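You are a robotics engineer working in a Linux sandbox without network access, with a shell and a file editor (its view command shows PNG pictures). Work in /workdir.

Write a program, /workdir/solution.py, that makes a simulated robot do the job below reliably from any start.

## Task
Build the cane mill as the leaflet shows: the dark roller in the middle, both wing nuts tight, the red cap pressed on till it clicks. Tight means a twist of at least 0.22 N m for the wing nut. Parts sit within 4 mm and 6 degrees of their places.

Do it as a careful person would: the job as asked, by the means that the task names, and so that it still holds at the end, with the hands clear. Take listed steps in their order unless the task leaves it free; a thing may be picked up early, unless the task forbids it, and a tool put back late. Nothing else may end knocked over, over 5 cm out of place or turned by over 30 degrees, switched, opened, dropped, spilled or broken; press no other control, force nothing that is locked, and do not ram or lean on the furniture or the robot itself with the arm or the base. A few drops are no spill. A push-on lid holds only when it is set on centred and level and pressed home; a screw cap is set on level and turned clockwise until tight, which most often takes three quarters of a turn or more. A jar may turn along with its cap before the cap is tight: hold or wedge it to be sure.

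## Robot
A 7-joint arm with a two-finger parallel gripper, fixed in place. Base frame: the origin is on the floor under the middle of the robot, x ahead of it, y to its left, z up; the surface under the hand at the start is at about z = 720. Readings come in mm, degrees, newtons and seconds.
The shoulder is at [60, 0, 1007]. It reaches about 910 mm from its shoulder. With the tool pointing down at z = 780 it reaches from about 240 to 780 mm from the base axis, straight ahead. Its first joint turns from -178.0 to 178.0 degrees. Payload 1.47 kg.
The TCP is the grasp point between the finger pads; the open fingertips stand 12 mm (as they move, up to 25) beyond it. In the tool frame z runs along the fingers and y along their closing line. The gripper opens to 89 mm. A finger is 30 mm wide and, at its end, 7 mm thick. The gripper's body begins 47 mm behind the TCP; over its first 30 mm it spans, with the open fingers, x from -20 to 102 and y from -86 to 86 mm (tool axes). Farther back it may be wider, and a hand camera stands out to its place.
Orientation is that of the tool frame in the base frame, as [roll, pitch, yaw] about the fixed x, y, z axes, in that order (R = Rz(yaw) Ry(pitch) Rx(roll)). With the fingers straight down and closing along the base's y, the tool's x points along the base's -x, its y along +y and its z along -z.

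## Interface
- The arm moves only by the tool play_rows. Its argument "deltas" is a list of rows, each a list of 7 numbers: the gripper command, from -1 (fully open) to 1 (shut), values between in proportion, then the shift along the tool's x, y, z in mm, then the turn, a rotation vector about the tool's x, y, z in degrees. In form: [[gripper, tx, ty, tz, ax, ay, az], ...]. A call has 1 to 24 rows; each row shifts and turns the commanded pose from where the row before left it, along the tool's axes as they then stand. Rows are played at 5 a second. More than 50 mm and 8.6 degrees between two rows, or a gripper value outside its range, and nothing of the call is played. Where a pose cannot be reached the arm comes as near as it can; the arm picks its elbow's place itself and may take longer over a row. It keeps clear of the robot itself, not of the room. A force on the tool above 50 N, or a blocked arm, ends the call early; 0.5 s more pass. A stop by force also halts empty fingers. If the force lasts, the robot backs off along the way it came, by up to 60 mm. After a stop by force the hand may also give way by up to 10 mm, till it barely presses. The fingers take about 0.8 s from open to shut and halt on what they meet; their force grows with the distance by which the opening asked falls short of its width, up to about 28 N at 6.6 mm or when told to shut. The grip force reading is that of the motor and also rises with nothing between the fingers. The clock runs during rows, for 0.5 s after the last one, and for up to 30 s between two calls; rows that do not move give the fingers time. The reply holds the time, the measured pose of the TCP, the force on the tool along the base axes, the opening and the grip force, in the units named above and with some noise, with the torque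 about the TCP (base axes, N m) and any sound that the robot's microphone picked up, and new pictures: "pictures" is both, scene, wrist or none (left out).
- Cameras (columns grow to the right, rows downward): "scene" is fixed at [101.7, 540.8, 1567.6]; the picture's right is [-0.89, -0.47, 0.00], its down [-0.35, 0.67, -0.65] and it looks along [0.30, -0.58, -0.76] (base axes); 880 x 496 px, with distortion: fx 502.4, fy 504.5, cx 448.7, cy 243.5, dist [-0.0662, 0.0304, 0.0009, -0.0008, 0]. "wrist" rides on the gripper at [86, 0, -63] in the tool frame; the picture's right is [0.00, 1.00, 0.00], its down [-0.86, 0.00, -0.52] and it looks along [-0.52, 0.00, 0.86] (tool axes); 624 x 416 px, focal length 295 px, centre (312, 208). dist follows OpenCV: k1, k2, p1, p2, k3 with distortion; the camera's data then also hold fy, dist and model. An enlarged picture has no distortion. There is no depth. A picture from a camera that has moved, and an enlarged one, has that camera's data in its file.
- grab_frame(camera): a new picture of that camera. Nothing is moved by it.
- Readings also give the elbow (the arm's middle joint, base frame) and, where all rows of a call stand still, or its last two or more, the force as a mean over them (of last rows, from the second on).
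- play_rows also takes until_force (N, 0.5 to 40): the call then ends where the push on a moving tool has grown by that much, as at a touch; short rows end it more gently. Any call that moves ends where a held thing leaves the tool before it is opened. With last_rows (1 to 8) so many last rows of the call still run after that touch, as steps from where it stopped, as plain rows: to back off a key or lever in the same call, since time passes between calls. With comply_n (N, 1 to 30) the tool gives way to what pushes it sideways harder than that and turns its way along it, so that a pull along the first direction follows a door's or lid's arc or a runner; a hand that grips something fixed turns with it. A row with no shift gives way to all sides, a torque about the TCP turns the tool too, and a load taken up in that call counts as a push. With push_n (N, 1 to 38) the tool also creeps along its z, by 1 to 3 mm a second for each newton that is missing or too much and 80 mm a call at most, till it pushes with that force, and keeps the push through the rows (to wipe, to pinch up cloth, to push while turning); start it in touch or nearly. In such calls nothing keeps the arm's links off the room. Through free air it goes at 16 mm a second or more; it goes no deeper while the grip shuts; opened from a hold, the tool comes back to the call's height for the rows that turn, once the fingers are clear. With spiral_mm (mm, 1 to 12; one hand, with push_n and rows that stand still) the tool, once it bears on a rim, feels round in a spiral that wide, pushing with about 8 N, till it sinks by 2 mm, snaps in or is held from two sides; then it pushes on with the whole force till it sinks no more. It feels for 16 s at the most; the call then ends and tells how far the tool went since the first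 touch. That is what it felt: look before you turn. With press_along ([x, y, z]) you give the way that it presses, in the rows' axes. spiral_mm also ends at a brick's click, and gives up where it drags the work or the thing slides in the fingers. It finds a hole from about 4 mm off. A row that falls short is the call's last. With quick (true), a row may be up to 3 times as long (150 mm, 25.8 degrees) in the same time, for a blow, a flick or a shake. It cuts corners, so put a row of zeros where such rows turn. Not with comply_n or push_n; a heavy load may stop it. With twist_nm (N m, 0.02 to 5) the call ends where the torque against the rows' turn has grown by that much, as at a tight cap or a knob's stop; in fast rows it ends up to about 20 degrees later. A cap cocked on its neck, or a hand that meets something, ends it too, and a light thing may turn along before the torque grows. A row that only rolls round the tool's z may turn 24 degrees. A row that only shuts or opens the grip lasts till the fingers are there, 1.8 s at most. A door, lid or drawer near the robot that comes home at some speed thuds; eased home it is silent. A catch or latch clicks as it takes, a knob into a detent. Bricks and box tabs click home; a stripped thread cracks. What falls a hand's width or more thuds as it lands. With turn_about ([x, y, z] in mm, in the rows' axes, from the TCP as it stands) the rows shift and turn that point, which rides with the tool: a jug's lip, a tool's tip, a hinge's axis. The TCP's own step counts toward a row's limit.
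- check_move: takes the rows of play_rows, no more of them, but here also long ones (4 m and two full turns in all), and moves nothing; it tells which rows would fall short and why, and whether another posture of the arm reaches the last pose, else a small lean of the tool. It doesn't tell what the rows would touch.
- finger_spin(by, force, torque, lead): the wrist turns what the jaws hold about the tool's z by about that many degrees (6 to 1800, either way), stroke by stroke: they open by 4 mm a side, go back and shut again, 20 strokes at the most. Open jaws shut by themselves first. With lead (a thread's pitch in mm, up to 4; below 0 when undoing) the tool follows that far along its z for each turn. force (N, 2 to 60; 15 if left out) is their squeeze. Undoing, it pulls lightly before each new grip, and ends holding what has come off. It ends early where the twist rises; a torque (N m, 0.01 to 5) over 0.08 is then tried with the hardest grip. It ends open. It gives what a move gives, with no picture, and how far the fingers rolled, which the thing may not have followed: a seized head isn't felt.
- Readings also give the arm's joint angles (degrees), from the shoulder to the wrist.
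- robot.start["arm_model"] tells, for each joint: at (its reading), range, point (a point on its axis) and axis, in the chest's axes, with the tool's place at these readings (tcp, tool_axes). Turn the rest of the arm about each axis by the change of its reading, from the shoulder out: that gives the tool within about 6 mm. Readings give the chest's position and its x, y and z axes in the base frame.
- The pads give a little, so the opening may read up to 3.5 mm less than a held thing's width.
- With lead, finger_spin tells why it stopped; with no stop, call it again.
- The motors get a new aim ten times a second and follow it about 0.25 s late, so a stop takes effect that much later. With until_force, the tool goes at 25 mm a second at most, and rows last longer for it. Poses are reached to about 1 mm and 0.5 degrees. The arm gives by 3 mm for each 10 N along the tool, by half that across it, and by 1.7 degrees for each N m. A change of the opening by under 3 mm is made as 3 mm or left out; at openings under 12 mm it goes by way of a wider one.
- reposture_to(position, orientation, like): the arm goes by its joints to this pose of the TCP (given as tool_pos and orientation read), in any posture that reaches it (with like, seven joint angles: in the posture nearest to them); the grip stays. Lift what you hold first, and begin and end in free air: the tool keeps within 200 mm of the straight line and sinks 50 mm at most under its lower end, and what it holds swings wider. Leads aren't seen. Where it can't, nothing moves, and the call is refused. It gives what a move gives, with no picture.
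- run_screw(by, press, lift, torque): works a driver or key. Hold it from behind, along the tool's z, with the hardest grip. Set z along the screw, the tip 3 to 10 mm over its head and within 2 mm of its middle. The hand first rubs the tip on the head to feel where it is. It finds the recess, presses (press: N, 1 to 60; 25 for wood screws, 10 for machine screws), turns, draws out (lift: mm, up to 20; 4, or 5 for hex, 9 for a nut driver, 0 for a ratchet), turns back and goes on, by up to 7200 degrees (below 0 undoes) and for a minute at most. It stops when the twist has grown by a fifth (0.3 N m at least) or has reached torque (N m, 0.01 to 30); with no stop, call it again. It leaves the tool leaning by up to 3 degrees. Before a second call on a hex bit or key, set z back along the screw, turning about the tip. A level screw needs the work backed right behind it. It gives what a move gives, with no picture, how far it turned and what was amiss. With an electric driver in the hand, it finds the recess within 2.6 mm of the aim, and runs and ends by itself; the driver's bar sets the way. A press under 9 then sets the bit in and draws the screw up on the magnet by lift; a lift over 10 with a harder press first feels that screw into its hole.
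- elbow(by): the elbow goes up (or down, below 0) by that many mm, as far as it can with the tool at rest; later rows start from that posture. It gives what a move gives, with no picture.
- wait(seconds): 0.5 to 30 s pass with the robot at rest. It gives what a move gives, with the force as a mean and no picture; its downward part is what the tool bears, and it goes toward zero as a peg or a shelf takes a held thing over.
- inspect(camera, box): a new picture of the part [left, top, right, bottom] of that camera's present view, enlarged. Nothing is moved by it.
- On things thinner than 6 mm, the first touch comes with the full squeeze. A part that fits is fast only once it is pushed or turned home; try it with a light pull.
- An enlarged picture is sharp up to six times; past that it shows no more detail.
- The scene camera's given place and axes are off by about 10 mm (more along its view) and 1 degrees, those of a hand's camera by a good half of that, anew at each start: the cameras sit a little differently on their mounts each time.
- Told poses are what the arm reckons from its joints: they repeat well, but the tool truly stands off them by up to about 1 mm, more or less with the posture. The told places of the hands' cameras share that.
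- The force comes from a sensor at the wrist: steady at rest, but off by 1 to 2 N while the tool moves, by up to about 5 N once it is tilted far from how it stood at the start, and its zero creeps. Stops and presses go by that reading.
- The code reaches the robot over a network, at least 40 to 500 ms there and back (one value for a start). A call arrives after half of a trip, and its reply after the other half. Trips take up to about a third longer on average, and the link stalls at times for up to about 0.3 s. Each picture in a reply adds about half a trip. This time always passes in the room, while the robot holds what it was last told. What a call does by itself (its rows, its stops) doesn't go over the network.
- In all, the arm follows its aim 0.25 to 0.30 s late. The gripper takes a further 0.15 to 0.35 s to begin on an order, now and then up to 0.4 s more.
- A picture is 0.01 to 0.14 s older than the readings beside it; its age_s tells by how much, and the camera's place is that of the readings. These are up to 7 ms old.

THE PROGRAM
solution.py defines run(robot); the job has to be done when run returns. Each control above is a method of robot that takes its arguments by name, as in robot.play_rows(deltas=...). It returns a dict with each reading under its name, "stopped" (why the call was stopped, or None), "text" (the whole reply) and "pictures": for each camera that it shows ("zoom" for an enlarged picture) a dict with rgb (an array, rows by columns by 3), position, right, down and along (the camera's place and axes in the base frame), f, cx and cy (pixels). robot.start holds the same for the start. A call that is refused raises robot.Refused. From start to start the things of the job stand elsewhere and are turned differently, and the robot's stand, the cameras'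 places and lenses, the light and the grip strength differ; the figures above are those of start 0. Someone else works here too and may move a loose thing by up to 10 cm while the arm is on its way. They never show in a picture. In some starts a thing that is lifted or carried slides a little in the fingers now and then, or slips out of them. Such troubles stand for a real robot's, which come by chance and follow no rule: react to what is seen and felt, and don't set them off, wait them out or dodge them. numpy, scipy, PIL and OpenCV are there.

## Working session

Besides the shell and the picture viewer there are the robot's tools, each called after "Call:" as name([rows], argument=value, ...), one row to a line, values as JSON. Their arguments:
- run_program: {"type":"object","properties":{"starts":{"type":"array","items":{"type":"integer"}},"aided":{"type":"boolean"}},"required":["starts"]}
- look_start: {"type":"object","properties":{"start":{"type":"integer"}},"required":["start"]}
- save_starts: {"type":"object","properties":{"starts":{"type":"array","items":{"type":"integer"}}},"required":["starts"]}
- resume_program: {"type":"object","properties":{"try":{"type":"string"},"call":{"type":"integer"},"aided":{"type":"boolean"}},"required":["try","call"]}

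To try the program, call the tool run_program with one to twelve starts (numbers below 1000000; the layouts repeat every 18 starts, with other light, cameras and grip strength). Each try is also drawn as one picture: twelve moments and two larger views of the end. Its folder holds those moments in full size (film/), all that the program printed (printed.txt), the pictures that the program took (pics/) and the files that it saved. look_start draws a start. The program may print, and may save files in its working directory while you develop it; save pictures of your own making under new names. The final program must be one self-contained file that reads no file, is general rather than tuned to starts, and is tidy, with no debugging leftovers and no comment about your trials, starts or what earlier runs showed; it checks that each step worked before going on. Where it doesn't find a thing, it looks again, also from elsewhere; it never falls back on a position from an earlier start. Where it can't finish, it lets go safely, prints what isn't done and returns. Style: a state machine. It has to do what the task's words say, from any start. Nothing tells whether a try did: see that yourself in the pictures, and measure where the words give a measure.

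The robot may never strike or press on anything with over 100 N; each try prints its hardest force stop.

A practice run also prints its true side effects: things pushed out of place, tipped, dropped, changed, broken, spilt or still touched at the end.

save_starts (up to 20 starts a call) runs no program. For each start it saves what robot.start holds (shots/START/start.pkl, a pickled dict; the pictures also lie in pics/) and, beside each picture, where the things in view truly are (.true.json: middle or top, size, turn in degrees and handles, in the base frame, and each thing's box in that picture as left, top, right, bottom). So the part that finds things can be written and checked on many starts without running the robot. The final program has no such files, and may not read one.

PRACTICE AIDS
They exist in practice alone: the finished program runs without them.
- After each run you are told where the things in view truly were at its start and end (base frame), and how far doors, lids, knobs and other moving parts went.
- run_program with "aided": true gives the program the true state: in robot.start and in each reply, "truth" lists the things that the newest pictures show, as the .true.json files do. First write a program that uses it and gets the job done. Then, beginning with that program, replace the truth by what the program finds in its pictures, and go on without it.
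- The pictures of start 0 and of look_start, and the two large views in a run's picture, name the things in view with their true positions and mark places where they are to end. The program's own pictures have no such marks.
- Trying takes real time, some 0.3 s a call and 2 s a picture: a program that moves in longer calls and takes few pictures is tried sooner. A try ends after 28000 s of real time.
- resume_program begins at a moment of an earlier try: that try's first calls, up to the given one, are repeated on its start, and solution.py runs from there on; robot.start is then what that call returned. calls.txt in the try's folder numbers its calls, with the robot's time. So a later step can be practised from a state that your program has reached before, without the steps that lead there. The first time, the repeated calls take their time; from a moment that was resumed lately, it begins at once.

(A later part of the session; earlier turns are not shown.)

```bash
cd /workdir; ls; ls dev dev/src dev/exp; wc -l dev/src/*; cat dev/src/10_geometry.py dev/src/20_shapes.py
```

```text
dev
pics
runs
shots
solution.py
start0
dev:
build.py
exp
findtest.py
he0.pkl
mini.py
mont.py
orth.py
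shapefit.py
showv.py
src
survey
tk.py
views0.pkl
views1.pkl

dev/exp:
survey1.py

dev/src:
10_geometry.py
20_shapes.py
25_kinds.py
30_vision.py
35_finding.py
40_arm.py
  214 dev/src/10_geometry.py
   85 dev/src/20_shapes.py
   69 dev/src/25_kinds.py
  200 dev/src/30_vision.py
  239 dev/src/35_finding.py
  166 dev/src/40_arm.py
  973 total
import functools
import itertools
from dataclasses import dataclass

import cv2
import numpy as np
from scipy import ndimage
from scipy.spatial.transform import Rotation


class Trouble(Exception):
    """A step did not work out."""


# --------------------------------------------------------------------------------------
# Poses (4 x 4 matrices, mm and degrees) and solid shapes
# --------------------------------------------------------------------------------------

X, Y, UP = np.eye(3)


def wrap(angle, period=360.0):
    return (angle + period / 2) % period - period / 2


def unit(v):
    v = np.asarray(v, float)
    return v / np.maximum(np.linalg.norm(v, axis=-1, keepdims=True), 1e-9)


def heading(v):
    return float(np.degrees(np.arctan2(v[1], v[0])))


def angle_between(a, b):
    return float(np.degrees(np.arccos(np.clip(unit(a) @ unit(b), -1, 1))))


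def turn(rotvec):
    return Rotation.from_rotvec(np.asarray(rotvec, float), degrees=True).as_matrix()


def turn_of(R):
    return Rotation.from_matrix(R).as_rotvec(degrees=True)


def pose(p=(0, 0, 0), R=None, yaw=0.0):
    T = np.eye(4)
    T[:3, :3] = turn(UP * yaw) if R is None else R
    T[:3, 3] = p
    return T


def inverse(T):
    return pose(-T[:3, :3].T @ T[:3, 3], T[:3, :3].T)


def apply(T, points):
    return np.asarray(points, float) @ T[:3, :3].T + T[:3, 3]


def shifted(T, by):
    return pose(T[:3, 3] + by, T[:3, :3])


def turned(T, rotvec, about):
    """The pose T turned about a point, both given in T's parent frame."""
    R = turn(rotvec)
    return pose(about + R @ (T[:3, 3] - about), R @ T[:3, :3])


def circle(r, x=0.0, y=0.0, sides=32):
    a = np.arange(sides) * 2 * np.pi / sides
    return np.c_[x + r * np.cos(a), y + r * np.sin(a)]


def rect(x0, x1, y0, y1):
    (x0, x1), (y0, y1) = sorted((x0, x1)), sorted((y0, y1))
    return np.array([[x0, y0], [x1, y0], [x1, y1], [x0, y1]], float)


def square(side):
    return rect(-side / 2, side / 2, -side / 2, side / 2)


def side_normals(outline):
    d = unit(np.roll(outline, -1, 0) - outline)
    return np.c_[d[:, 1], -d[:, 0], np.zeros(len(d))]


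class Solid:
    """A convex, anticlockwise outline drawn out along z, with or without a through hole."""

    def __init__(self, outline, z0, z1, paint, hole=None, frame=np.eye(4)):
        self.outline, self.z0, self.z1 = np.asarray(outline, float), z0, z1
        self.paint, self.hole, self.frame = paint, hole, frame
        self.corners = apply(frame, [(*p, z) for z in (z0, z1) for p in self.outline])
        self.faces = self._planes(self.outline, [(0, 0, 1, z1), (0, 0, -1, -z0)])
        self.hole_faces = None if hole is None else self._planes(hole, [])

    def _planes(self, outline, ends):
        n = side_normals(outline)
        planes = np.array([*np.c_[n, np.sum(n[:, :2] * outline, 1)], *ends])
        n = planes[:, :3] @ self.frame[:3, :3].T
        return n, planes[:, 3] + n @ self.frame[:3, 3]

    def edges(self, spacing):
        """Samples on the edges: rows of point, direction, both faces' normals, sharpness."""
        rows = []
        for outline, sign in ((self.outline, 1), (self.hole, -1)):
            if outline is None:
                continue
            normals, sharp = sign * side_normals(outline), len(outline) < 12
            for i, (a, b) in enumerate(zip(outline, np.roll(outline, -1, 0))):
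                lines = [((*a, self.z1), (*b, self.z1), UP, True),
                         ((*a, self.z0), (*b, self.z0), -UP, True)]
                if sign > 0:
                    lines.append(((*a, self.z0), (*a, self.z1), normals[i - 1], sharp))
                for start, end, other, is_sharp in lines:
                    run = np.subtract(end, start)
                    count = max(1, int(round(np.linalg.norm(run) / spacing)))
                    for t in (np.arange(count) + 0.5) / count:
                        rows.append([*(start + t * run), *unit(run), *normals[i], *other, is_sharp])
        rows = np.array(rows, float)
        for k in range(0, 12, 3):
            rows[:, k:k + 3] = rows[:, k:k + 3] @ self.frame[:3, :3].T
        rows[:, :3] += self.frame[:3, 3]
        return rows

    def blocks(self, points, eye):
        """Which of the points this solid hides from the eye."""
        rays = unit(eye - points)

        def span(normals, offsets):
            rate = rays @ normals.T
            rate[np.abs(rate) < 1e-9] = 1e-9
            t = (offsets - points @ normals.T) / rate
            return np.where(rate < 0, t, -1e9).max(1), np.where(rate > 0, t, 1e9).min(1)

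        enter, leave = span(*self.faces)
        enter = np.maximum(enter, 0.0)
        leave = np.minimum(leave, np.linalg.norm(eye - points, axis=1))
        through = leave - enter
        if self.hole is not None:
            h0, h1 = span(*self.hole_faces)
            through -= np.maximum(0.0, np.minimum(leave, h1) - np.maximum(enter, h0))
        return through > 0.8

    def distance(self, points):
        """Distance of the points from the solid with its hole filled; below 0 inside."""
        d = points @ self.faces[0].T - self.faces[1]
        side, end = d[:, :-2].max(1), d[:, -2:].max(1)
        return np.where((side > 0) & (end > 0), np.hypot(side, end), np.maximum(side, end))


def box(x0, x1, y0, y1, z0, z1, paint):
    return Solid(rect(x0, x1, y0, y1), z0, z1, paint)


def disc(r, z0, z1, paint, bore=None, x=0.0, y=0.0):
    return Solid(circle(r, x, y), z0, z1, paint, None if bore is None else circle(bore, x, y))


class Shape:
    """A rigid thing made of solids."""

    def __init__(self, solids, spacing=2.0):
        self.solids, self.spacing, self._edges = solids, spacing, None
        self.corners = np.vstack([s.corners for s in solids])
        self.middle = (self.corners.min(0) + self.corners.max(0)) / 2
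        self.radius = float(np.linalg.norm(self.corners - self.middle, axis=1).max())

    @property
    def edges(self):
        """The solids' edge samples, less those that lie in a joint between two solids."""
        if self._edges is None:
            rows = np.vstack([s.edges(self.spacing) for s in self.solids])
            p, n1, n2 = rows[:, :3], rows[:, 6:9], rows[:, 9:12]
            free = [self.distance(p + 0.3 * (a * n1 + b * n2), holes=True) > 0
                    for a, b in ((1, 1), (1, -1), (-1, 1))]
            seam = free[0] & (free[1] != free[2]) | ~free[0] & ~free[1] & ~free[2]
            self._edges = rows[~seam | (rows[:, 12] == 0) & free[0]]
        return self._edges

    def distance(self, points, holes=False):
        nearest = np.full(len(points), 1e9)
        for s in self.solids:
            d = s.distance(points)
            if holes and s.hole is not None:
                d = np.maximum(d, -(points @ s.hole_faces[0].T - s.hole_faces[1]).max(1))
            nearest = np.minimum(nearest, d)
        return nearest

    def hides(self, points, eye):
        rays = unit(eye - points)
        near = np.linalg.norm(np.cross(self.middle - points, rays), axis=1) < self.radius
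        hidden = np.zeros(len(points), bool)
        for s in self.solids:
            todo = np.flatnonzero(near & ~hidden)
            if not len(todo):
                break
            hidden[todo] = s.blocks(points[todo], eye)
        return hidden

    def seen_edges(self, eye):
        """Indices of the edge samples that show from the eye (in the shape's own frame)."""
        e = self.edges
        rays = eye - e[:, :3]
        a, b = np.sum(rays * e[:, 6:9], 1) > 0, np.sum(rays * e[:, 9:12], 1) > 0
        index = np.flatnonzero(np.where(e[:, 12] > 0, a | b, a != b))
        lifted = e[index, :3] + 0.1 * (e[index, 6:9] + e[index, 9:12])
        return index[~self.hides(lifted, eye)]


# --------------------------------------------------------------------------------------
# The kit, the hand and what else stands on the table
# --------------------------------------------------------------------------------------

TABLE = 720.0
SOCKET_PITCH, STUD_Y, SLOT_X, RACK_PITCH = 51.0, 106.0, -49.5, 78.0
SIDES = (1, -1)


def base_shape():
    """x points away from the spout, y along the row of sockets."""
    solids = [box(-62, 62, -150, 150, 0, 12, "plate"), box(-52, 52, -130, 130, 12, 25, "red"),
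              box(47, 52, -130, 130, 25, 40, "red"), box(-87, -52, -22, 22, 22, 25, "red")]
    solids += [disc(18, 25, 44, "red", bore=11, y=k * SOCKET_PITCH) for k in (-1, 0, 1)]
    for s in SIDES:
        solids += [box(-52, 47, s * 125, s * 130, 25, 40, "red"),
                   box(-52, -47, s * 28, s * 125, 25, 40, "red"),
                   box(-87, -57.9, s * 18, s * 22, 25, 34, "red"),
                   box(SLOT_X - 8.4, SLOT_X + 8.4, s * 22.8, s * 28, 25, 46, "red"),
                   box(SLOT_X - 8.4, SLOT_X - 2.6, s * 18, s * 22.8, 25, 46, "red"),
                   box(SLOT_X + 2.6, SLOT_X + 8.4, s * 18, s * 22.8, 25, 46, "red"),
                   disc(14, 25, 44, "red", y=s * STUD_Y), disc(4, 44, 142, "steel", y=s * STUD_Y)]
    return Shape(solids)


def roller_shape(paint, square_top, pin_top=None):
    solids = [disc(24, 22, 82, paint), disc(7, 0, 22, "steel"), disc(7, 82, 107, "steel"),
              Solid(square(9.6), 107, square_top, "steel")]
    return Shape(solids + ([disc(3.4, square_top, pin_top, "steel")] if pin_top else []), 1.5)


def beam_shape():
    return Shape([disc(21, 0, 12, "red", bore=11, x=k * SOCKET_PITCH) for k in (-1, 0, 1)]
                 + [disc(15, 0, 12, "red", bore=4.5, x=s * STUD_Y) for s in SIDES]
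                 + [box(s * a, s * b, -13.7, 13.7, 0, 12, "red")
                    for s in SIDES for a, b in ((15, 36), (66, 100))])


def gear_shape():
    tooth = [(18.9, -3.5), (25, -2.7), (28.7, -1.2), (28.7, 1.2), (25, 2.7), (18.9, 3.5)]
    return Shape([Solid(circle(19.9), 0, 11.6, "yellow", square(10.2)),
                  Solid(circle(13.4), 11.6, 22, "yellow", square(10.2))]
                 + [Solid(tooth, 0, 11.6, "yellow", frame=pose(yaw=30 * k)) for k in range(12)], 1.5)


def nut_shape():
    wing = [(7, 2.6), (16.6, 7.8), (21.6, 17), (21, 22), (18.7, 24.3), (12.4, 24.2), (7, 12.4)]
    return Shape([disc(9.3, 0, 12.8, "steel", bore=4.2)]
                 + [Solid(wing, -2.5, 2.5, "steel", frame=pose(yaw=a) @ pose(R=turn(X * 90)))
                    for a in (0, 180)], 1.0)


BASE, BEAM, GEAR, NUT = base_shape(), beam_shape(), gear_shape(), nut_shape()
KING, PALE = roller_shape("dark", 145, 156), roller_shape("wood", 132)
BUSH = Shape([disc(15.9, 14.4, 23, "brass", bore=7.9), disc(10.2, 0, 14.4, "brass", bore=7.3)], 1.2)
PILLAR = Shape([disc(12.4, 0, 75, "black", bore=5.0)], 1.5)
CAP = Shape([disc(10.3, 0, 12.5, "red")], 1.0)
STRAINER = Shape([box(-22.5, 22.5, -1.8, 1.8, 0, 38, "steel")], 1.0)
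CRANK = Shape([Solid(square(24), 0, 16, "black", square(10.2)), box(12, 82, -8.6, 8.6, 7, 15, "black"),
               disc(11, 0, 16, "black", x=88), disc(10.8, 16, 60, "wood", x=88)], 1.5)
HOLDER = Shape([Solid(rect(-32, 32, -18, 18), 0, 16.3, "wood", rect(-24, 24, -3, 3))])
RACK = Shape([Solid(rect(-35, 35, y - 39 + 2 * (y < 0), y + 39 - 2 * (y > 0)), 0, 28, "wood",
                    circle(7.2, 0, y)) for y in (-RACK_PITCH, 0, RACK_PITCH)], 3.0)
LEAFLET = Shape([Solid([(0, 0), (156, 0), (156, 270)], -208, 208, "paper", frame=pose(R=turn(X * 90)))], 6.0)

NOMINAL_HAND_EYE = pose((86.0, 0.0, -63.7), turn((0, -31.14, 0)) @ turn((0, 0, 90)))


def fingertip(opening):
    """How far the fingertips stand beyond the TCP."""
    return float(np.sqrt(55.0 ** 2 - (opening / 2 - 9.0) ** 2) - 29.9)


@functools.lru_cache(maxsize=64)
def finger_shape(opening, grown=0.0):
    """Both fingers, in the tool's frame."""
    tip, inner = fingertip(opening), opening / 2
    return Shape([solid for s in SIDES for solid in (
        box(-15 - grown, 15 + grown, s * (inner - grown), s * (inner + 7 + grown),
            tip - 40, tip + grown, "black"),
        box(-9 - grown, 9 + grown, s * (inner + 4), s * (inner + 14 + grown),
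            tip - 45, tip - 6, "black"),
        box(-15 - grown, 15 + grown, s * (inner + 2), s * (inner + 36), tip - 70, tip - 38, "black"))])
```

```bash
cd /workdir; cat dev/src/25_kinds.py dev/src/30_vision.py
```

```text
@dataclass(frozen=True)
class Grip:
    """Where the pads can take a part: round a point, closing along the part's x or y."""
    at: tuple
    width: float
    bites: tuple            # how far the fingertips may reach past that point, best first
    across: tuple = (0, 1, 0)
    cost: float = 0.0


@dataclass(frozen=True, eq=False)
class Kind:
    name: str
    shape: Shape
    count: int = 1
    period: float = 0.0     # the turn about its z after which it is the same; 0 if it is round
    rests: tuple = (0,)     # how it may lie, as turns about its x; the usual way first
    grips: tuple = ()


@dataclass(eq=False)
class Thing:
    kind: Kind
    pose: np.ndarray
    built_in: bool = False

    @property
    def body(self):
        return self.kind.shape, self.pose

    @property
    def middle(self):
        return apply(self.pose, self.kind.shape.middle)

    @property
    def tilt(self):
        return angle_between(self.pose[:3, 2], UP)


def roller_kind(name, shape, count, bite):
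    return Kind(name, shape, count, 90, (0, 90, 75, 60, 45),
                (Grip((0, 0, 122), 9.6, (bite,)), Grip((0, 0, 56), 48, (12, 7), cost=3)))


MILL = Kind("base", BASE, period=360)
STAND, SHEET = Kind("rack", RACK, period=180), Kind("leaflet", LEAFLET, period=360)
BLOCK = Kind("strainer holder", HOLDER, period=180)
STRAINERS = Kind("strainer", STRAINER, 1, 180, (0, 90),
                 (Grip((0, 0, 32), 3.6, (7,)), Grip((0, 0, 30), 45, (5, 1, -2), (1, 0, 0), cost=2)))
BUSHES = Kind("bush", BUSH, 6, 0, (0, 180, 90, 68), (Grip((0, 0, 18.7), 31.8, (8, 2.8)),))
KINGS, PALES = roller_kind("dark roller", KING, 1, 9), roller_kind("pale roller", PALE, 2, 11)
PILLARS = Kind("pillar", PILLAR, 2, 0, (0, 90), (Grip((0, 0, 60), 24.8, (12, 6)),))
BEAMS = Kind("head beam", BEAM, 1, 180, (0,), (Grip((0, 0, 6), 42, (4,)),))
NUTS = Kind("wing nut", NUT, 2, 180, (90, 0, 180),
            (Grip((0, 0, 19), 5, (4.5,)), Grip((0, 0, 19.5), 43, (7, 4), (1, 0, 0), cost=2)))
GEARS = Kind("gear", GEAR, 3, 90, (0, 180),
             (Grip((0, 0, 17), 26.8, (4,)), Grip((0, 0, 6), 57.4, (8, 4), cost=4)))
CRANKS = Kind("crank", CRANK, 1, 360, (0, 90, -90),
              (Grip((0, 0, 8), 24, (5.5,)), Grip((88, 0, 40), 21.6, (10, 5), (1, 0, 0), cost=4)))
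CAPS = Kind("red cap", CAP, 1, 0, (0, 90, 180), (Grip((0, 0, 7), 20.6, (4,)),))
PARTS = (GEARS, BEAMS, CRANKS, PILLARS, KINGS, PALES, BUSHES, CAPS, STRAINERS, NUTS)


def resting(shape, R, x=0.0, y=0.0, level=TABLE):
    """The pose of a shape that rests on a level, turned by R, with its middle over x, y."""
    middle = R @ shape.middle
    return pose((x - middle[0], y - middle[1], level - (shape.corners @ R[2]).min()), R)


# --------------------------------------------------------------------------------------
# Pictures, and the fitting of shapes to their edges
# --------------------------------------------------------------------------------------

EDGE_STEP = 0.025       # slope of the tones per pixel that counts as half an edge


def sample(image, uv):
    """Bilinear samples of an image at pixel places uv (..., 2)."""
    flat = uv.reshape(-1, 2).astype(np.float32)
    padded = np.resize(flat, (-(-len(flat) // 512) * 512, 2)).reshape(-1, 512, 2)
    values = cv2.remap(image, padded, None, cv2.INTER_LINEAR, borderMode=cv2.BORDER_REPLICATE)
    return values.reshape(padded.shape[0] * 512, -1)[:len(flat)].reshape(*uv.shape[:-1], -1)


class View:
    """A picture of the hand's camera, with the pose of the tool that took it."""

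    def __init__(self, picture, hand_eye, opening):
        self.rgb = np.asarray(picture["rgb"])
        self.f = picture["f"]
        self.centre = np.array([picture["cx"], picture["cy"]]) - 0.5
        axes = np.c_[picture["right"], picture["down"], picture["along"]]
        told = pose(picture["position"], Rotation.from_matrix(axes).as_matrix())
        self.tool = told @ inverse(NOMINAL_HAND_EYE)
        self.hand_eye, self.opening = hand_eye, opening
        light = np.log(cv2.GaussianBlur(self.rgb.astype(np.float32), (0, 0), 0.9) + 14.0)
        r, g, b = cv2.split(light)
        self.tones = cv2.merge([(r + g + b) / 3, 1.5 * (r - g), 1.2 * (g - b)])
        self._ridges = {}

    @property
    def camera(self):
        return self.tool @ self.hand_eye

    def pixels(self, in_camera):
        return self.centre + self.f * in_camera[..., :2] / np.maximum(in_camera[..., 2:], 1.0)

    def project(self, points):
        return self.pixels(apply(inverse(self.camera), points))

    def contains(self, uv, border=3):
        height, width = self.rgb.shape[:2]
        return np.all((uv > border) & (uv < (width - border, height - border)), axis=-1)

    def scale(self, point):
        """Pixels per mm at a point."""
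        return self.f / max(apply(inverse(self.camera), point)[2], 30.0)

    def on_level(self, uv, z):
        """Where the rays through these pixels meet the level z."""
        rays = np.c_[(np.atleast_2d(uv) - self.centre) / self.f, np.ones(len(np.atleast_2d(uv)))]
        rays, eye = rays @ self.camera[:3, :3].T, self.camera[:3, 3]
        return eye + rays * ((z - eye[2]) / np.minimum(rays[:, 2:], -1e-3))

    def silhouette(self, shape, T, paint=None):
        """The pixels that a shape covers, or those of its solids that have this paint."""
        mask = np.zeros(self.rgb.shape[:2], np.uint8)
        for solid in shape.solids:
            if paint in (None, solid.paint):
                uv = np.clip(self.project(apply(T, solid.corners)), -20000, 20000)
                cv2.fillConvexPoly(mask, cv2.convexHull(np.round(uv).astype(np.int32)), 1)
        return mask

    def hidden(self, points, others):
        """Which points the fingers or the other things, as (shape, pose) pairs, hide."""
        hidden = np.zeros(len(points), bool)
        for shape, T in [(finger_shape(self.opening, 1.0), self.tool), *others]:
            back = inverse(T)
            hidden |= shape.hides(apply(back, points), apply(back, self.camera[:3, 3]))
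        return hidden

    def outline(self, shape, T, others=(), most=500):
        """Points and directions (in the shape's frame) of its edges that this view shows."""
        edges = shape.edges[shape.seen_edges(apply(inverse(T), self.camera[:3, 3]))]
        edges = edges[self.contains(self.project(apply(T, edges[:, :3])))]
        edges = edges[np.linspace(0, len(edges) - 1, min(most, len(edges))).astype(int)]
        edges = edges[~self.hidden(apply(T, edges[:, :3]), others)]
        return edges[:, :3], edges[:, 3:6]

    def normals(self, in_camera, directions):
        along = self.pixels(in_camera + 0.1 * directions) - self.pixels(in_camera)
        return unit(along)[..., ::-1] * (1, -1)

    def ridges(self, blur):
        """For eight directions, how much each pixel looks like an edge across it."""
        blur = max(1, int(round(blur)))
        if blur not in self._ridges:
            gx, gy = (cv2.Sobel(self.tones, -1, *d, scale=1 / 8) for d in ((1, 0), (0, 1)))
            xx, xy, yy = (gx * gx).sum(2), (gx * gy).sum(2), (gy * gy).sum(2)
            power = np.hypot(xx - yy, 2 * xy)
            strength, direction = power / (power + EDGE_STEP ** 2), np.arctan2(2 * xy, xx - yy)
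            grow = cv2.getStructuringElement(cv2.MORPH_ELLIPSE, (blur | 1, blur | 1))
            layers = [strength * np.maximum(np.cos(direction - k * np.pi / 4), 0) ** 2
                      for k in range(8)]
            self._ridges[blur] = np.array([cv2.GaussianBlur(cv2.dilate(m, grow), (0, 0), blur / 2)
                                           for m in layers])
        return self._ridges[blur]

    def edge_scores(self, points, directions, poses, blur):
        """For each pose, how well the outline lies on edges of the picture (0 to 1)."""
        T = (inverse(self.camera) @ poses).astype(np.float32)
        R = T[:, :3, :3].transpose(0, 2, 1)
        at = points.astype(np.float32) @ R + T[:, None, :3, 3]
        uv, n = self.pixels(at), self.normals(at, directions.astype(np.float32) @ R)
        layer = np.round(np.arctan2(n[..., 1], n[..., 0]) * 8 / np.pi).astype(int) % 8
        inside = self.contains(uv, 1)
        u, v = np.moveaxis(np.round(uv * inside[..., None]).astype(int), -1, 0)
        return np.where(inside, self.ridges(blur)[layer, v, u], 0.2).mean(1)

    def nearest_edges(self, uv, n, reach):
        """Along each normal: the offset of the likeliest edge, and its strength (0 to 1)."""
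        steps = np.arange(-int(2 * reach + 3), int(2 * reach + 3) + 1)
        line = uv[:, None] + n[:, None] * steps[:, None]
        side = (n[:, ::-1] * (1.5, -1.5))[:, None]
        tones = sum(sample(self.tones, line + k * side) for k in (-1, 0, 1)) / 3
        slope = np.linalg.norm(tones[:, 2:] - tones[:, :-2], axis=2) / 2
        before, here, after = slope[:, :-2], slope[:, 1:-1], slope[:, 2:]
        peak = (here >= before) & (here > after)
        offset = steps[2:-2] + 0.5 * (before - after) / np.minimum(before - 2 * here + after, -1e-6)
        strength = peak * here ** 2 / (here ** 2 + EDGE_STEP ** 2)
        best = np.argmax(strength * here ** 0.25 * np.exp(-0.5 * (offset / reach) ** 2), axis=1)
        pick = np.arange(len(uv)), best
        return np.where(peak[pick], offset[pick], 0.0), strength[pick]


def settle_on_edges(sightings, spread, reach):
    """Find the unknowns that lay outlines on the pictures' edges.

    A sighting is (view, points, directions, place), where place(unknowns) gives the pose of
    the outline in the camera. The unknowns are expected within spread of zero, and the
    outlines within reach (mm) of their edges. Returns the unknowns and, for each sighting,
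    the share of its outline that lies on an edge.
    """
    spread = np.asarray(spread, float)
    unknowns, nudges = np.zeros(len(spread)), np.eye(len(spread)) * 0.01
    for now in np.r_[np.geomspace(max(reach, 0.3), 0.3, 6), 0.3, 0.3]:
        H, g, support = np.diag(spread ** -2), -unknowns / spread ** 2, []
        for view, points, directions, place in sightings:
            if len(points) < 5:
                support.append(0.0)
                continue
            T = place(unknowns)
            at = apply(T, points)
            uv, n = view.pixels(at), view.normals(at, directions @ T[:3, :3].T)
            scale = view.f / np.median(at[:, 2])
            width = max(now * scale, 1.2)
            offset, strength = view.nearest_edges(uv, n, width)
            J = np.array([np.sum((view.pixels(apply(place(unknowns + d), points)) - uv) * n, 1)
                          for d in nudges]).T / 0.01
            weight = strength / (1 + (offset / width) ** 2) ** 2
            weight *= min(1.0, 150 / len(points)) / width ** 2
            H, g = H + J.T @ (J * weight[:, None]), g + J.T @ (weight * offset)
            support.append(float(np.mean(strength * (np.abs(offset) < 1.5 * width))))
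        unknowns = unknowns + np.linalg.solve(H, g)
    return unknowns, support


def nudged(T, axes, about, six):
    """T shifted (mm) and turned (degrees) along the given axes, about a point."""
    return shifted(turned(T, axes @ six[3:], about), axes @ six[:3])


def fit_pose(views, shape, T, spread, others=(), reach=1.5, axes=np.eye(3), about=None):
    """Refine a pose; spread holds how far it may shift and turn along the axes."""
    free = np.flatnonzero(spread)
    about = apply(T, shape.middle) if about is None else about
    spreads = np.asarray(spread, float)[free]

    def moved(unknowns):
        return nudged(T, axes, about, np.eye(6)[:, free] @ unknowns)

    sightings = [(v, *v.outline(shape, T, others), lambda u, back=inverse(v.camera): back @ moved(u))
                 for v in views]
    unknowns, support = settle_on_edges(sightings, spreads, reach)
    counts = [len(s[1]) for s in sightings]
    return moved(unknowns), float(np.dot(support, counts) / max(sum(counts), 1))


def search_pose(views, shape, T, span, step, yaws=(0.0,), others=()):
    """The best pose on a level grid round T, and its edge score."""
    ticks = np.arange(-np.ceil(span / step), np.ceil(span / step) + 1) * step
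    shifts = np.array([(x, y, 0) for x in ticks for y in ticks if np.hypot(x, y) <= span + step])
    middle, best = apply(T, shape.middle), (-1.0, T)
    for yaw in yaws:
        start = turned(T, UP * yaw, middle)
        poses = np.repeat(start[None], len(shifts), 0)
        poses[:, :3, 3] += shifts
        total, count = np.zeros(len(poses)), 0
        for view in views:
            points, directions = view.outline(shape, start, others, most=160)
            if len(points) > 10:
                blur = step * view.scale(middle)
                total += len(points) * view.edge_scores(points, directions, poses, blur)
                count += len(points)
        if count and total.max() / count > best[0]:
            best = total.max() / count, poses[total.argmax()]
    return best[1], float(best[0])
```

```bash
cd /workdir; cat dev/src/35_finding.py dev/src/40_arm.py
```

```text
# --------------------------------------------------------------------------------------
# Finding things: colours suggest places, edges confirm them
# --------------------------------------------------------------------------------------

# Ranges of lightness, warmth and greenness, measured from those of the table.
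PAINTS = {
    "table": ((-0.9, 0.4), (-0.09, 0.13), (-0.045, 0.06)),
    "red": ((-1.7, 0.3), (0.55, 2.5), (-2.5, -0.55)),
    "plate": ((-1.5, -0.2), (0.28, 0.8), (-0.55, -0.1)),
    "yellow": ((-1.4, 0.3), (0.1, 0.5), (0.48, 2.5)),
    "brass": ((-1.3, 0.4), (0.1, 0.5), (0.11, 0.5)),
    "wood": ((-0.68, 0.3), (0.14, 0.42), (-0.1, 0.11)),
    "dark": ((-1.5, -0.5), (0.04, 0.32), (-0.17, 0.05)),
    "black": ((-2.5, -0.5), (-0.22, 0.04), (-0.2, 0.0)),
    "steel": ((-0.85, 0.8), (-0.17, 0.2), (-0.3, -0.05)),
    "paper": ((-0.9, 0.6), (-0.15, 0.15), (-0.3, -0.045)),
}
SOFTNESS = (0.06, 0.015, 0.012)
CELL = 4.0
MAP_X, MAP_Y = np.arange(140.0, 920.0, CELL), np.arange(-760.0, 760.0, CELL)


def colours(view):
    light, warmth, green_over_blue = cv2.split(view.tones)
    return cv2.merge([light, warmth, green_over_blue - warmth])


def warp_to_map(view, image, z):
    """A picture as it falls on the map's cells at the level z."""
    cells = np.array([[CELL, 0, MAP_X[0]], [0, CELL, MAP_Y[0]], [0, 0, z], [0, 0, 1]])
    lens = np.array([[view.f, 0, view.centre[0]], [0, view.f, view.centre[1]], [0, 0, 1]])
    return cv2.warpPerspective(image, lens @ (inverse(view.camera) @ cells)[:3],
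                               (len(MAP_X), len(MAP_Y)), flags=cv2.INTER_LINEAR | cv2.WARP_INVERSE_MAP)


def table_hue(views):
    """The commonest hue in the middle of the workplace."""
    x, y = np.meshgrid(MAP_X, MAP_Y)
    middle = (np.abs(x - 480) < 170) & (np.abs(y) < 400)
    tones = np.vstack([warp_to_map(v, colours(v), TABLE)[middle] for v in views])
    return np.median(tones[tones[:, 0] > np.median(tones[tones[:, 0] > 3, 0]), 1:], axis=0)


def rack_holes(rack):
    return [rack.pose @ pose((0, k * RACK_PITCH, 6.5)) for k in (-1, 0, 1)]


class Finder:
    """Looks for things in a set of views; what it knows already is left out of the search."""

    def __init__(self, views, hue, known=(), table=None):
        self.views, self.known, self.maps = views, [], {}
        self.paints = [self._paints(v, hue) for v in views]
        self.free = [dict.fromkeys(PAINTS, 1 - v.silhouette(finger_shape(v.opening, 4.0), v.tool))
                     for v in views]
        self.table = self._table_outline() if table is None else table
        self.on_table = cv2.fillConvexPoly(np.zeros((len(MAP_Y), len(MAP_X)), np.uint8), np.round(
            (self.table - (MAP_X[0], MAP_Y[0])) / CELL).astype(np.int32), 1)
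        for thing in known:
            self.explain(thing)

    @staticmethod
    def _paints(view, hue):
        """For each paint, how well each pixel fits it (0 to 255), judged by the table round it."""
        coarse = colours(view)[4::8, 4::8]
        bare = np.all(np.abs(coarse[..., 1:] - hue) < (0.09, 0.035), axis=2)
        bare &= coarse[..., 0] > coarse[..., 0].mean() - 0.3
        usual = np.array([np.median(coarse[bare, 0] if bare.any() else coarse[..., 0]), *hue], np.float32)
        near = cv2.GaussianBlur(np.float32(np.dstack([coarse - usual, bare]) * bare[..., None]),
                                (0, 0), view.f / 90)
        ground = cv2.resize(usual + near[..., :3] / (near[..., 3:] + 0.1), view.rgb.shape[1::-1])
        tones, shares = cv2.split(colours(view) - ground), {}
        for paint, ranges in PAINTS.items():
            inside = np.minimum.reduce([np.minimum(tone - low, high - tone) / soft
                                        for tone, (low, high), soft in zip(tones, ranges, SOFTNESS)])
            shares[paint] = np.uint8(255 * np.clip(0.5 + inside / 4, 0, 1))
        return shares

    def _table_outline(self):
        bare = cv2.morphologyEx(np.uint8(self.level("table", TABLE) > 0.5), cv2.MORPH_OPEN, np.ones((5, 5)))
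        labels, count = ndimage.label(bare)
        if not count:
            raise Trouble("the table was not seen")
        cells = np.argwhere(labels == np.argmax(np.bincount(labels.ravel())[1:]) + 1)[:, ::-1]
        return cv2.boxPoints(cv2.minAreaRect(np.float32(cells))) * CELL + (MAP_X[0], MAP_Y[0])

    def explain(self, thing):
        self.known.append(thing)
        own = {s.paint for s in thing.kind.shape.solids}
        alike = {"wood": {"dark", "brass"}, "yellow": {"brass", "wood"}, "brass": {"wood", "dark"},
                 "black": {"steel"}, "steel": {"black"}, "plate": {"dark"}, "paper": set(PAINTS)}
        for view, free in zip(self.views, self.free):
            covered = cv2.dilate(view.silhouette(*thing.body), np.ones((5, 5), np.uint8))
            for paint in own.union(*(alike.get(p, ()) for p in own)) & set(PAINTS):
                free[paint] = free[paint] & ~covered
        self.maps.clear()

    def level(self, paint, z):
        """For each cell at the level z, the share of the views in which it has this paint."""
        if (paint, z) not in self.maps:
            total = sum(warp_to_map(v, cv2.merge([p[paint] * f[paint], 255 * f[paint]]), z) / np.float32(255)
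                        for v, p, f in zip(self.views, self.paints, self.free))
            self.maps[paint, z] = total[..., 0] / (total[..., 1] + 0.15)
        return self.maps[paint, z]

    def colour_scores(self, shape, R, yaws):
        """How well level cuts through a resting shape match the colours, by yaw and cell."""
        T = resting(shape, R)
        reach = int(shape.radius / CELL) + 4
        ticks = np.arange(-reach, reach + 1) * CELL
        grid = np.stack(np.meshgrid(ticks, ticks), -1).reshape(-1, 2)
        top = apply(T, shape.corners)[:, 2].max()
        scores, weight = np.zeros((len(yaws), len(MAP_Y), len(MAP_X)), np.float32), 0
        for z in [z for z in TABLE + np.array([3, 10, 20, 36, 55, 75]) if z < top]:
            points = apply(inverse(T), np.c_[grid, np.full(len(grid), z)])
            gap = shape.distance(points).reshape(len(ticks), -1)
            rim = (gap > 3) & (gap < 10)
            for paint in {s.paint for s in shape.solids}:
                cut = Shape([s for s in shape.solids if s.paint == paint]).distance(points, holes=True)
                cut = cut.reshape(gap.shape) < 0.5
                if cut.any():
                    kernel = np.float32(cut - 0.6 * rim * cut.sum() / rim.sum())
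                    for score, yaw in zip(scores, yaws):
                        spun = cv2.warpAffine(kernel, cv2.getRotationMatrix2D((reach, reach), -yaw, 1),
                                              kernel.shape)
                        score += cv2.filter2D(self.level(paint, z), -1, spun)
                    weight += cut.sum()
        return scores * self.on_table / weight

    def guesses(self, kind, rests, most):
        """Likely poses, as (colour score, rest, pose), in groups that share a place."""
        options = []
        for rest in rests:
            period = kind.period if rest % 180 == 0 else 360
            yaws = np.arange(0, period if period > 90 else 1, max(7.5, 600 / kind.shape.radius))
            if kind in (MILL, SHEET):       # they face the robot
                yaws = np.arange(-40.0, 41.0, 4.0)
            scores = self.colour_scores(kind.shape, turn(X * rest), yaws)
            options.append((rest, scores.max(0), yaws[scores.argmax(0)]))
        best, groups = np.max([o[1] for o in options], axis=0), []
        x, y = np.meshgrid(MAP_X, MAP_Y)
        while len(groups) < most and best.max() > 0.1:
            peak = np.unravel_index(best.argmax(), best.shape)
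            near = np.hypot(x - x[peak], y - y[peak]) < max(24.0, 0.5 * kind.shape.radius)
            group = []
            for rest, scores, yaws in options:
                cell = np.unravel_index((scores * near).argmax(), best.shape)
                if scores[cell] > 0.65 * best[peak]:
                    R = turn(UP * yaws[cell]) @ turn(X * rest)
                    group.append((float(scores[cell]), rest, resting(kind.shape, R, x[cell], y[cell])))
                scores[near] = 0
            groups.append(group)
            best[near] = 0
        return groups

    def best_views(self, shape, T, most=4):
        corners = apply(T, shape.corners[::3])
        shown = [np.mean(v.contains(v.project(corners)) & ~v.hidden(corners, ())) for v in self.views]
        return [self.views[i] for i in np.argsort(shown)[::-1][:most] if shown[i] > 0.6 * max(shown) > 0]

    def confirm(self, kind, T):
        """Lay a guess on the edges. Returns the pose and the share of its outline that is there."""
        shape, views = kind.shape, self.best_views(kind.shape, T)
        if not views:
            return T, 0.0
        others = [t.body for t in self.known if t.kind is not kind]
        upright = abs(T[2, 2]) > 0.99
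        if upright and kind.period in (0, 90):
            yaws = np.arange(0, max(kind.period, 1), 7.5)
        else:
            yaws = np.linspace(-1, 1, 7) * max(4.0, 500 / shape.radius)
        span = max(10.0, shape.radius / 10)
        T, _ = search_pose(views, shape, T, span, span / 5, yaws, others)
        T, support = fit_pose(views, shape, T, (3, 3, 0, 0, 0, 4), others, reach=span / 5)
        if kind.grips:      # a loose part may lean on something
            free, free_support = fit_pose(views, shape, T, (3, 3, 4, 5, 5, 4), others, reach=3.5)
            if free_support > support + 0.05 and apply(free, shape.corners)[:, 2].min() > TABLE - 3:
                return free, free_support - 0.03
        return T, support

    def clashes(self, thing):
        """Whether a thing would lie in one that is known."""
        points = apply(thing.pose, thing.kind.shape.edges[::5, :3])
        return any(np.mean(t.kind.shape.distance(apply(inverse(t.pose), points), holes=True) < -1.5) > 0.1
                   or t.kind is thing.kind and np.linalg.norm(t.middle - thing.middle) < 18
                   for t in self.known)

    def seats(self, kind):
        """Guesses that the colour maps cannot give: in the rack, in the strainer's holder."""
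        if kind is STRAINERS:
            return [[(1.0, 0, t.pose @ pose((0, 0, 4.6)))] for t in self.known if t.kind is BLOCK]
        holes = [T for t in self.known if t.kind is STAND and kind in (KINGS, PALES) for T in rack_holes(t)]
        return [[(self.paint_share(kind.shape, T), 0, T)] for T in holes]

    def paint_share(self, shape, T):
        """How much of a shape's main solid shows its paint."""
        masks = [v.silhouette(Shape(shape.solids[:1]), T) > 0 for v in self.views]
        shown = np.concatenate([p[shape.solids[0].paint][m] for p, m in zip(self.paints, masks)])
        return float(shown.sum() / 255 / max(len(shown), 1))

    def find(self, kind, count, rests=None, least=0.55):
        """Up to so many things of a kind, which are known from then on."""
        ranked, sure = [], 0
        groups = self.seats(kind) + self.guesses(kind, rests or kind.rests, count + 3)
        for group in sorted(groups, key=lambda g: -max(g)[0]):
            if sure >= count:
                break
            for colour, _, guess in group:
                T, support = self.confirm(kind, guess)
                usual = abs(angle_between(T[:3, 2], UP) - kind.rests[0]) < 10
                ranked.append((support - 0.04 * (not usual) + min(colour - 0.3, 0), Thing(kind, T), colour))
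            sure += max(r[0] for r in ranked[-len(group):]) > 0.75
        found = []
        for score, thing, colour in sorted(ranked, key=lambda r: -r[0]):
            take = len(found) < count and score > least and not self.clashes(thing)
            if DEBUG: DEBUG(kind, score, score, colour, thing, take, self.clashes(thing))
            if take:
                found.append(thing)
                self.explain(thing)
        return found


def calibrate(views, mill, reach):
    """How the camera really sits on the hand and where the mill is, from views of its base."""
    start = views[0].hand_eye

    def hand_eye(unknowns):
        return nudged(start, np.eye(3), start[:3, 3], unknowns[:6])

    def base(unknowns):
        return nudged(mill, np.eye(3), mill[:3, 3], np.r_[unknowns[6:8], 0, 0, 0, unknowns[8]])

    sightings = [(v, *v.outline(BASE, mill), lambda u, v=v: inverse(v.tool @ hand_eye(u)) @ base(u))
                 for v in views]
    unknowns, support = settle_on_edges(sightings, (6, 6, 6, 0.7, 0.7, 0.7, 10, 10, 1), reach)
    return hand_eye(unknowns), base(unknowns), float(np.mean(support))

DEBUG=None

# --------------------------------------------------------------------------------------
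# The arm
# --------------------------------------------------------------------------------------

SHOULDER = np.array([60.0, 0.0, 1007.0])
FULL_OPENING = 88.8
TOOL_DOWN = np.diag([-1.0, 1.0, -1.0])


def polar_pose(azimuth, radius, z, lean_out, lean_left, spin):
    """A tool pose about the shoulder. With no spin the camera is on the outer side."""
    around = turn(UP * azimuth)
    R = around @ turn((lean_left, -lean_out, 0)) @ turn(UP * (180 - spin)) @ TOOL_DOWN
    return pose(around @ (radius, 0, z) + SHOULDER * (1, 1, 0), R)


def polar_of(T):
    out = T[:3, 3] - SHOULDER
    R = turn(UP * -heading(out)) @ T[:3, :3]
    lean = unit(np.cross(-UP, R[:, 2])) * angle_between(-UP, R[:, 2])
    spin = wrap(-heading(turn(-lean) @ R[:, 0]))
    return np.array([heading(out), np.hypot(*out[:2]), T[2, 3], -lean[1], lean[0], spin])


def between(a, b, step=40.0, turn_step=8.0):
    """Poses on the straight way from a (left out) to b."""
    shift, rotvec = b[:3, 3] - a[:3, 3], turn_of(b[:3, :3] @ a[:3, :3].T)
    count = int(np.ceil(max(np.linalg.norm(shift) / step, np.linalg.norm(rotvec) / turn_step, 1)))
    return [pose(a[:3, 3] + t * shift, turn(t * rotvec) @ a[:3, :3])
            for t in np.arange(1, count + 1) / count]


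def round_about(a, b, step=40.0, turn_step=7.0):
    """Poses from a (left out) round the shoulder to b, never across the wrist's end stop."""
    ends = polar_of(a), polar_of(b)
    fine = [polar_pose(*p) for p in np.linspace(*ends, 9)]
    need = max(max(np.linalg.norm(q[:3, 3] - p[:3, 3]) / step,
                   np.linalg.norm(turn_of(p[:3, :3].T @ q[:3, :3])) / turn_step)
               for p, q in zip(fine, fine[1:]))
    return [polar_pose(*p) for p in np.linspace(*ends, int(8 * need) + 2)[1:]]


class Kinematics:
    """Joint angles for tool poses, with the elbow kept up."""

    def __init__(self, start):
        model, chest = start["arm_model"], start["chest position"]
        self.at, self.axes = np.array(model["at"]), unit(model["axis"])
        self.points = np.add(model["point"], chest)
        self.tool = pose(np.add(model["tcp"], chest), np.array(model["tool_axes"]).T)
        self.low, self.high = (np.array(model["range"]) + (10, -10)).T
        self.low[3] = 40.0      # short of the stretched arm

    def forward(self, q):
        """Tool poses, and the joints' points and axes, for rows of joint angles."""
        T, points, axes = np.tile(np.eye(4), (len(q), 1, 1)), [], []
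        for point, axis, angles in zip(self.points, self.axes, (q - self.at).T):
            points.append(T[:, :3, :3] @ point + T[:, :3, 3])
            axes.append(T[:, :3, :3] @ axis)
            joint = np.tile(np.eye(4), (len(q), 1, 1))
            joint[:, :3, :3] = turn(angles[:, None] * axis)
            joint[:, :3, 3] = point - joint[:, :3, :3] @ point
            T = T @ joint
        return T @ self.tool, np.stack(points, 1), np.stack(axes, 1)

    def solve(self, poses):
        """Joint angles, the joints' points, and whether each pose is reached."""
        poses = np.asarray(poses)
        q = np.array([(p[0], 20, 0, 100, 0, 60 - p[3], p[5]) for p in map(polar_of, poses)])
        ease = np.array([1, 1, 0.15, 1, 1, 1, 1])
        for _ in range(25):
            q = np.clip(q, self.low, self.high)
            T, points, axes = self.forward(q)
            error = np.c_[(poses[:, :3, 3] - T[:, :3, 3]) / 300,
                          np.radians(turn_of(poses[:, :3, :3] @ T[:, :3, :3].transpose(0, 2, 1)))]
            if np.abs(error).max() < 1e-3:
                break
            J = np.concatenate([np.cross(axes, T[:, None, :3, 3] - points) / 300, axes], axis=2)
            J = J * ease[:, None]
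            gain = np.linalg.solve(J.transpose(0, 2, 1) @ J + 1e-3 * np.eye(6), error[..., None])
            step = np.degrees(J @ gain)[..., 0] * ease
            q = q + step / np.maximum(1, np.abs(step).max(1, keepdims=True) / 20)
        return q, points, np.abs(error).max(1) < 4e-3


class Arm:
    """The robot's controls, in terms of tool poses."""

    def __init__(self, robot):
        self.robot, self.reply = robot, robot.start
        self.kinematics = Kinematics(robot.start)
        self.hand_eye = NOMINAL_HAND_EYE
        self.jaws = FULL_OPENING        # the opening asked

    @property
    def tool(self):
        R = Rotation.from_euler("xyz", self.reply["orientation"], degrees=True).as_matrix()
        return pose(self.reply["tool_pos"], R)

    @property
    def opening(self):
        return self.reply["width"]

    @property
    def force(self):
        return np.array(self.reply["contact_force"])

    def call(self, control, **arguments):
        try:
            self.reply = getattr(self.robot, control)(**arguments)
        except self.robot.Refused as refusal:
            raise Trouble(f"{control} was refused: {refusal}") from None
        return self.reply

    def row(self, shift=(0, 0, 0), rotvec=(0, 0, 0)):
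        return [float(v) for v in (1 - 2 * self.jaws / FULL_OPENING, *shift, *rotvec)]

    def play(self, rows, **options):
        """Play rows; returns why they were stopped, if they were."""
        for first in range(0, len(rows), 24):
            if self.call("play_rows", deltas=rows[first:first + 24], **options)["stopped"]:
                break
        return self.reply["stopped"]

    def follow(self, poses, rest=0, **options):
        steps = [inverse(a) @ b for a, b in zip([self.tool, *poses], poses)]
        rows = [self.row(s[:3, 3], turn_of(s[:3, :3])) for s in steps]
        return self.play(rows + [self.row()] * rest, **options)

    def move(self, goal, step=40.0, rest=0, **options):
        return self.follow(between(self.tool, goal, step), rest, **options)

    def miss(self, goal, point=(0, 0, 0)):
        """How far (mm, degrees) a point that rides with the tool is from its goal."""
        return (float(np.linalg.norm(apply(goal, point) - apply(self.tool, point))),
                float(np.linalg.norm(turn_of(goal[:3, :3].T @ self.tool[:3, :3]))))

    def trim(self, goal, point=(0, 0, 0), within=0.5, tries=3):
        """Work off what a move has left, above all at a point that rides with the tool."""
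        for _ in range(tries):
            distance, angle = self.miss(goal, point)
            if distance < within and angle < 0.5:
                break
            R = goal[:3, :3] if angle > 0.4 else self.tool[:3, :3]
            self.move(pose(apply(goal, point) - R @ point, R), rest=1)

    def set_jaws(self, opening):
        self.jaws = float(np.clip(opening, 0.0, FULL_OPENING))
        self.play([self.row()] * 3)

    def reposture(self, goal):
        """Go to a pose high above the table, with the elbow up."""
        angles = Rotation.from_matrix(goal[:3, :3]).as_euler("xyz", degrees=True)
        self.call("reposture_to", position=goal[:3, 3].tolist(), orientation=angles.tolist(),
                  like=self.kinematics.solve([goal])[0][0].tolist())

    def look(self, window=None):
        """A view from the hand's camera, enlarged to a window of its picture if one is given."""
        if window is None:
            picture = self.robot.grab_frame(camera="wrist")["pictures"]["wrist"]
        else:
            box_ = [int(round(v)) for v in window]
            picture = self.robot.inspect(camera="wrist", box=box_)["pictures"]["zoom"]
        return View(picture, self.hand_eye, self.opening)
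```

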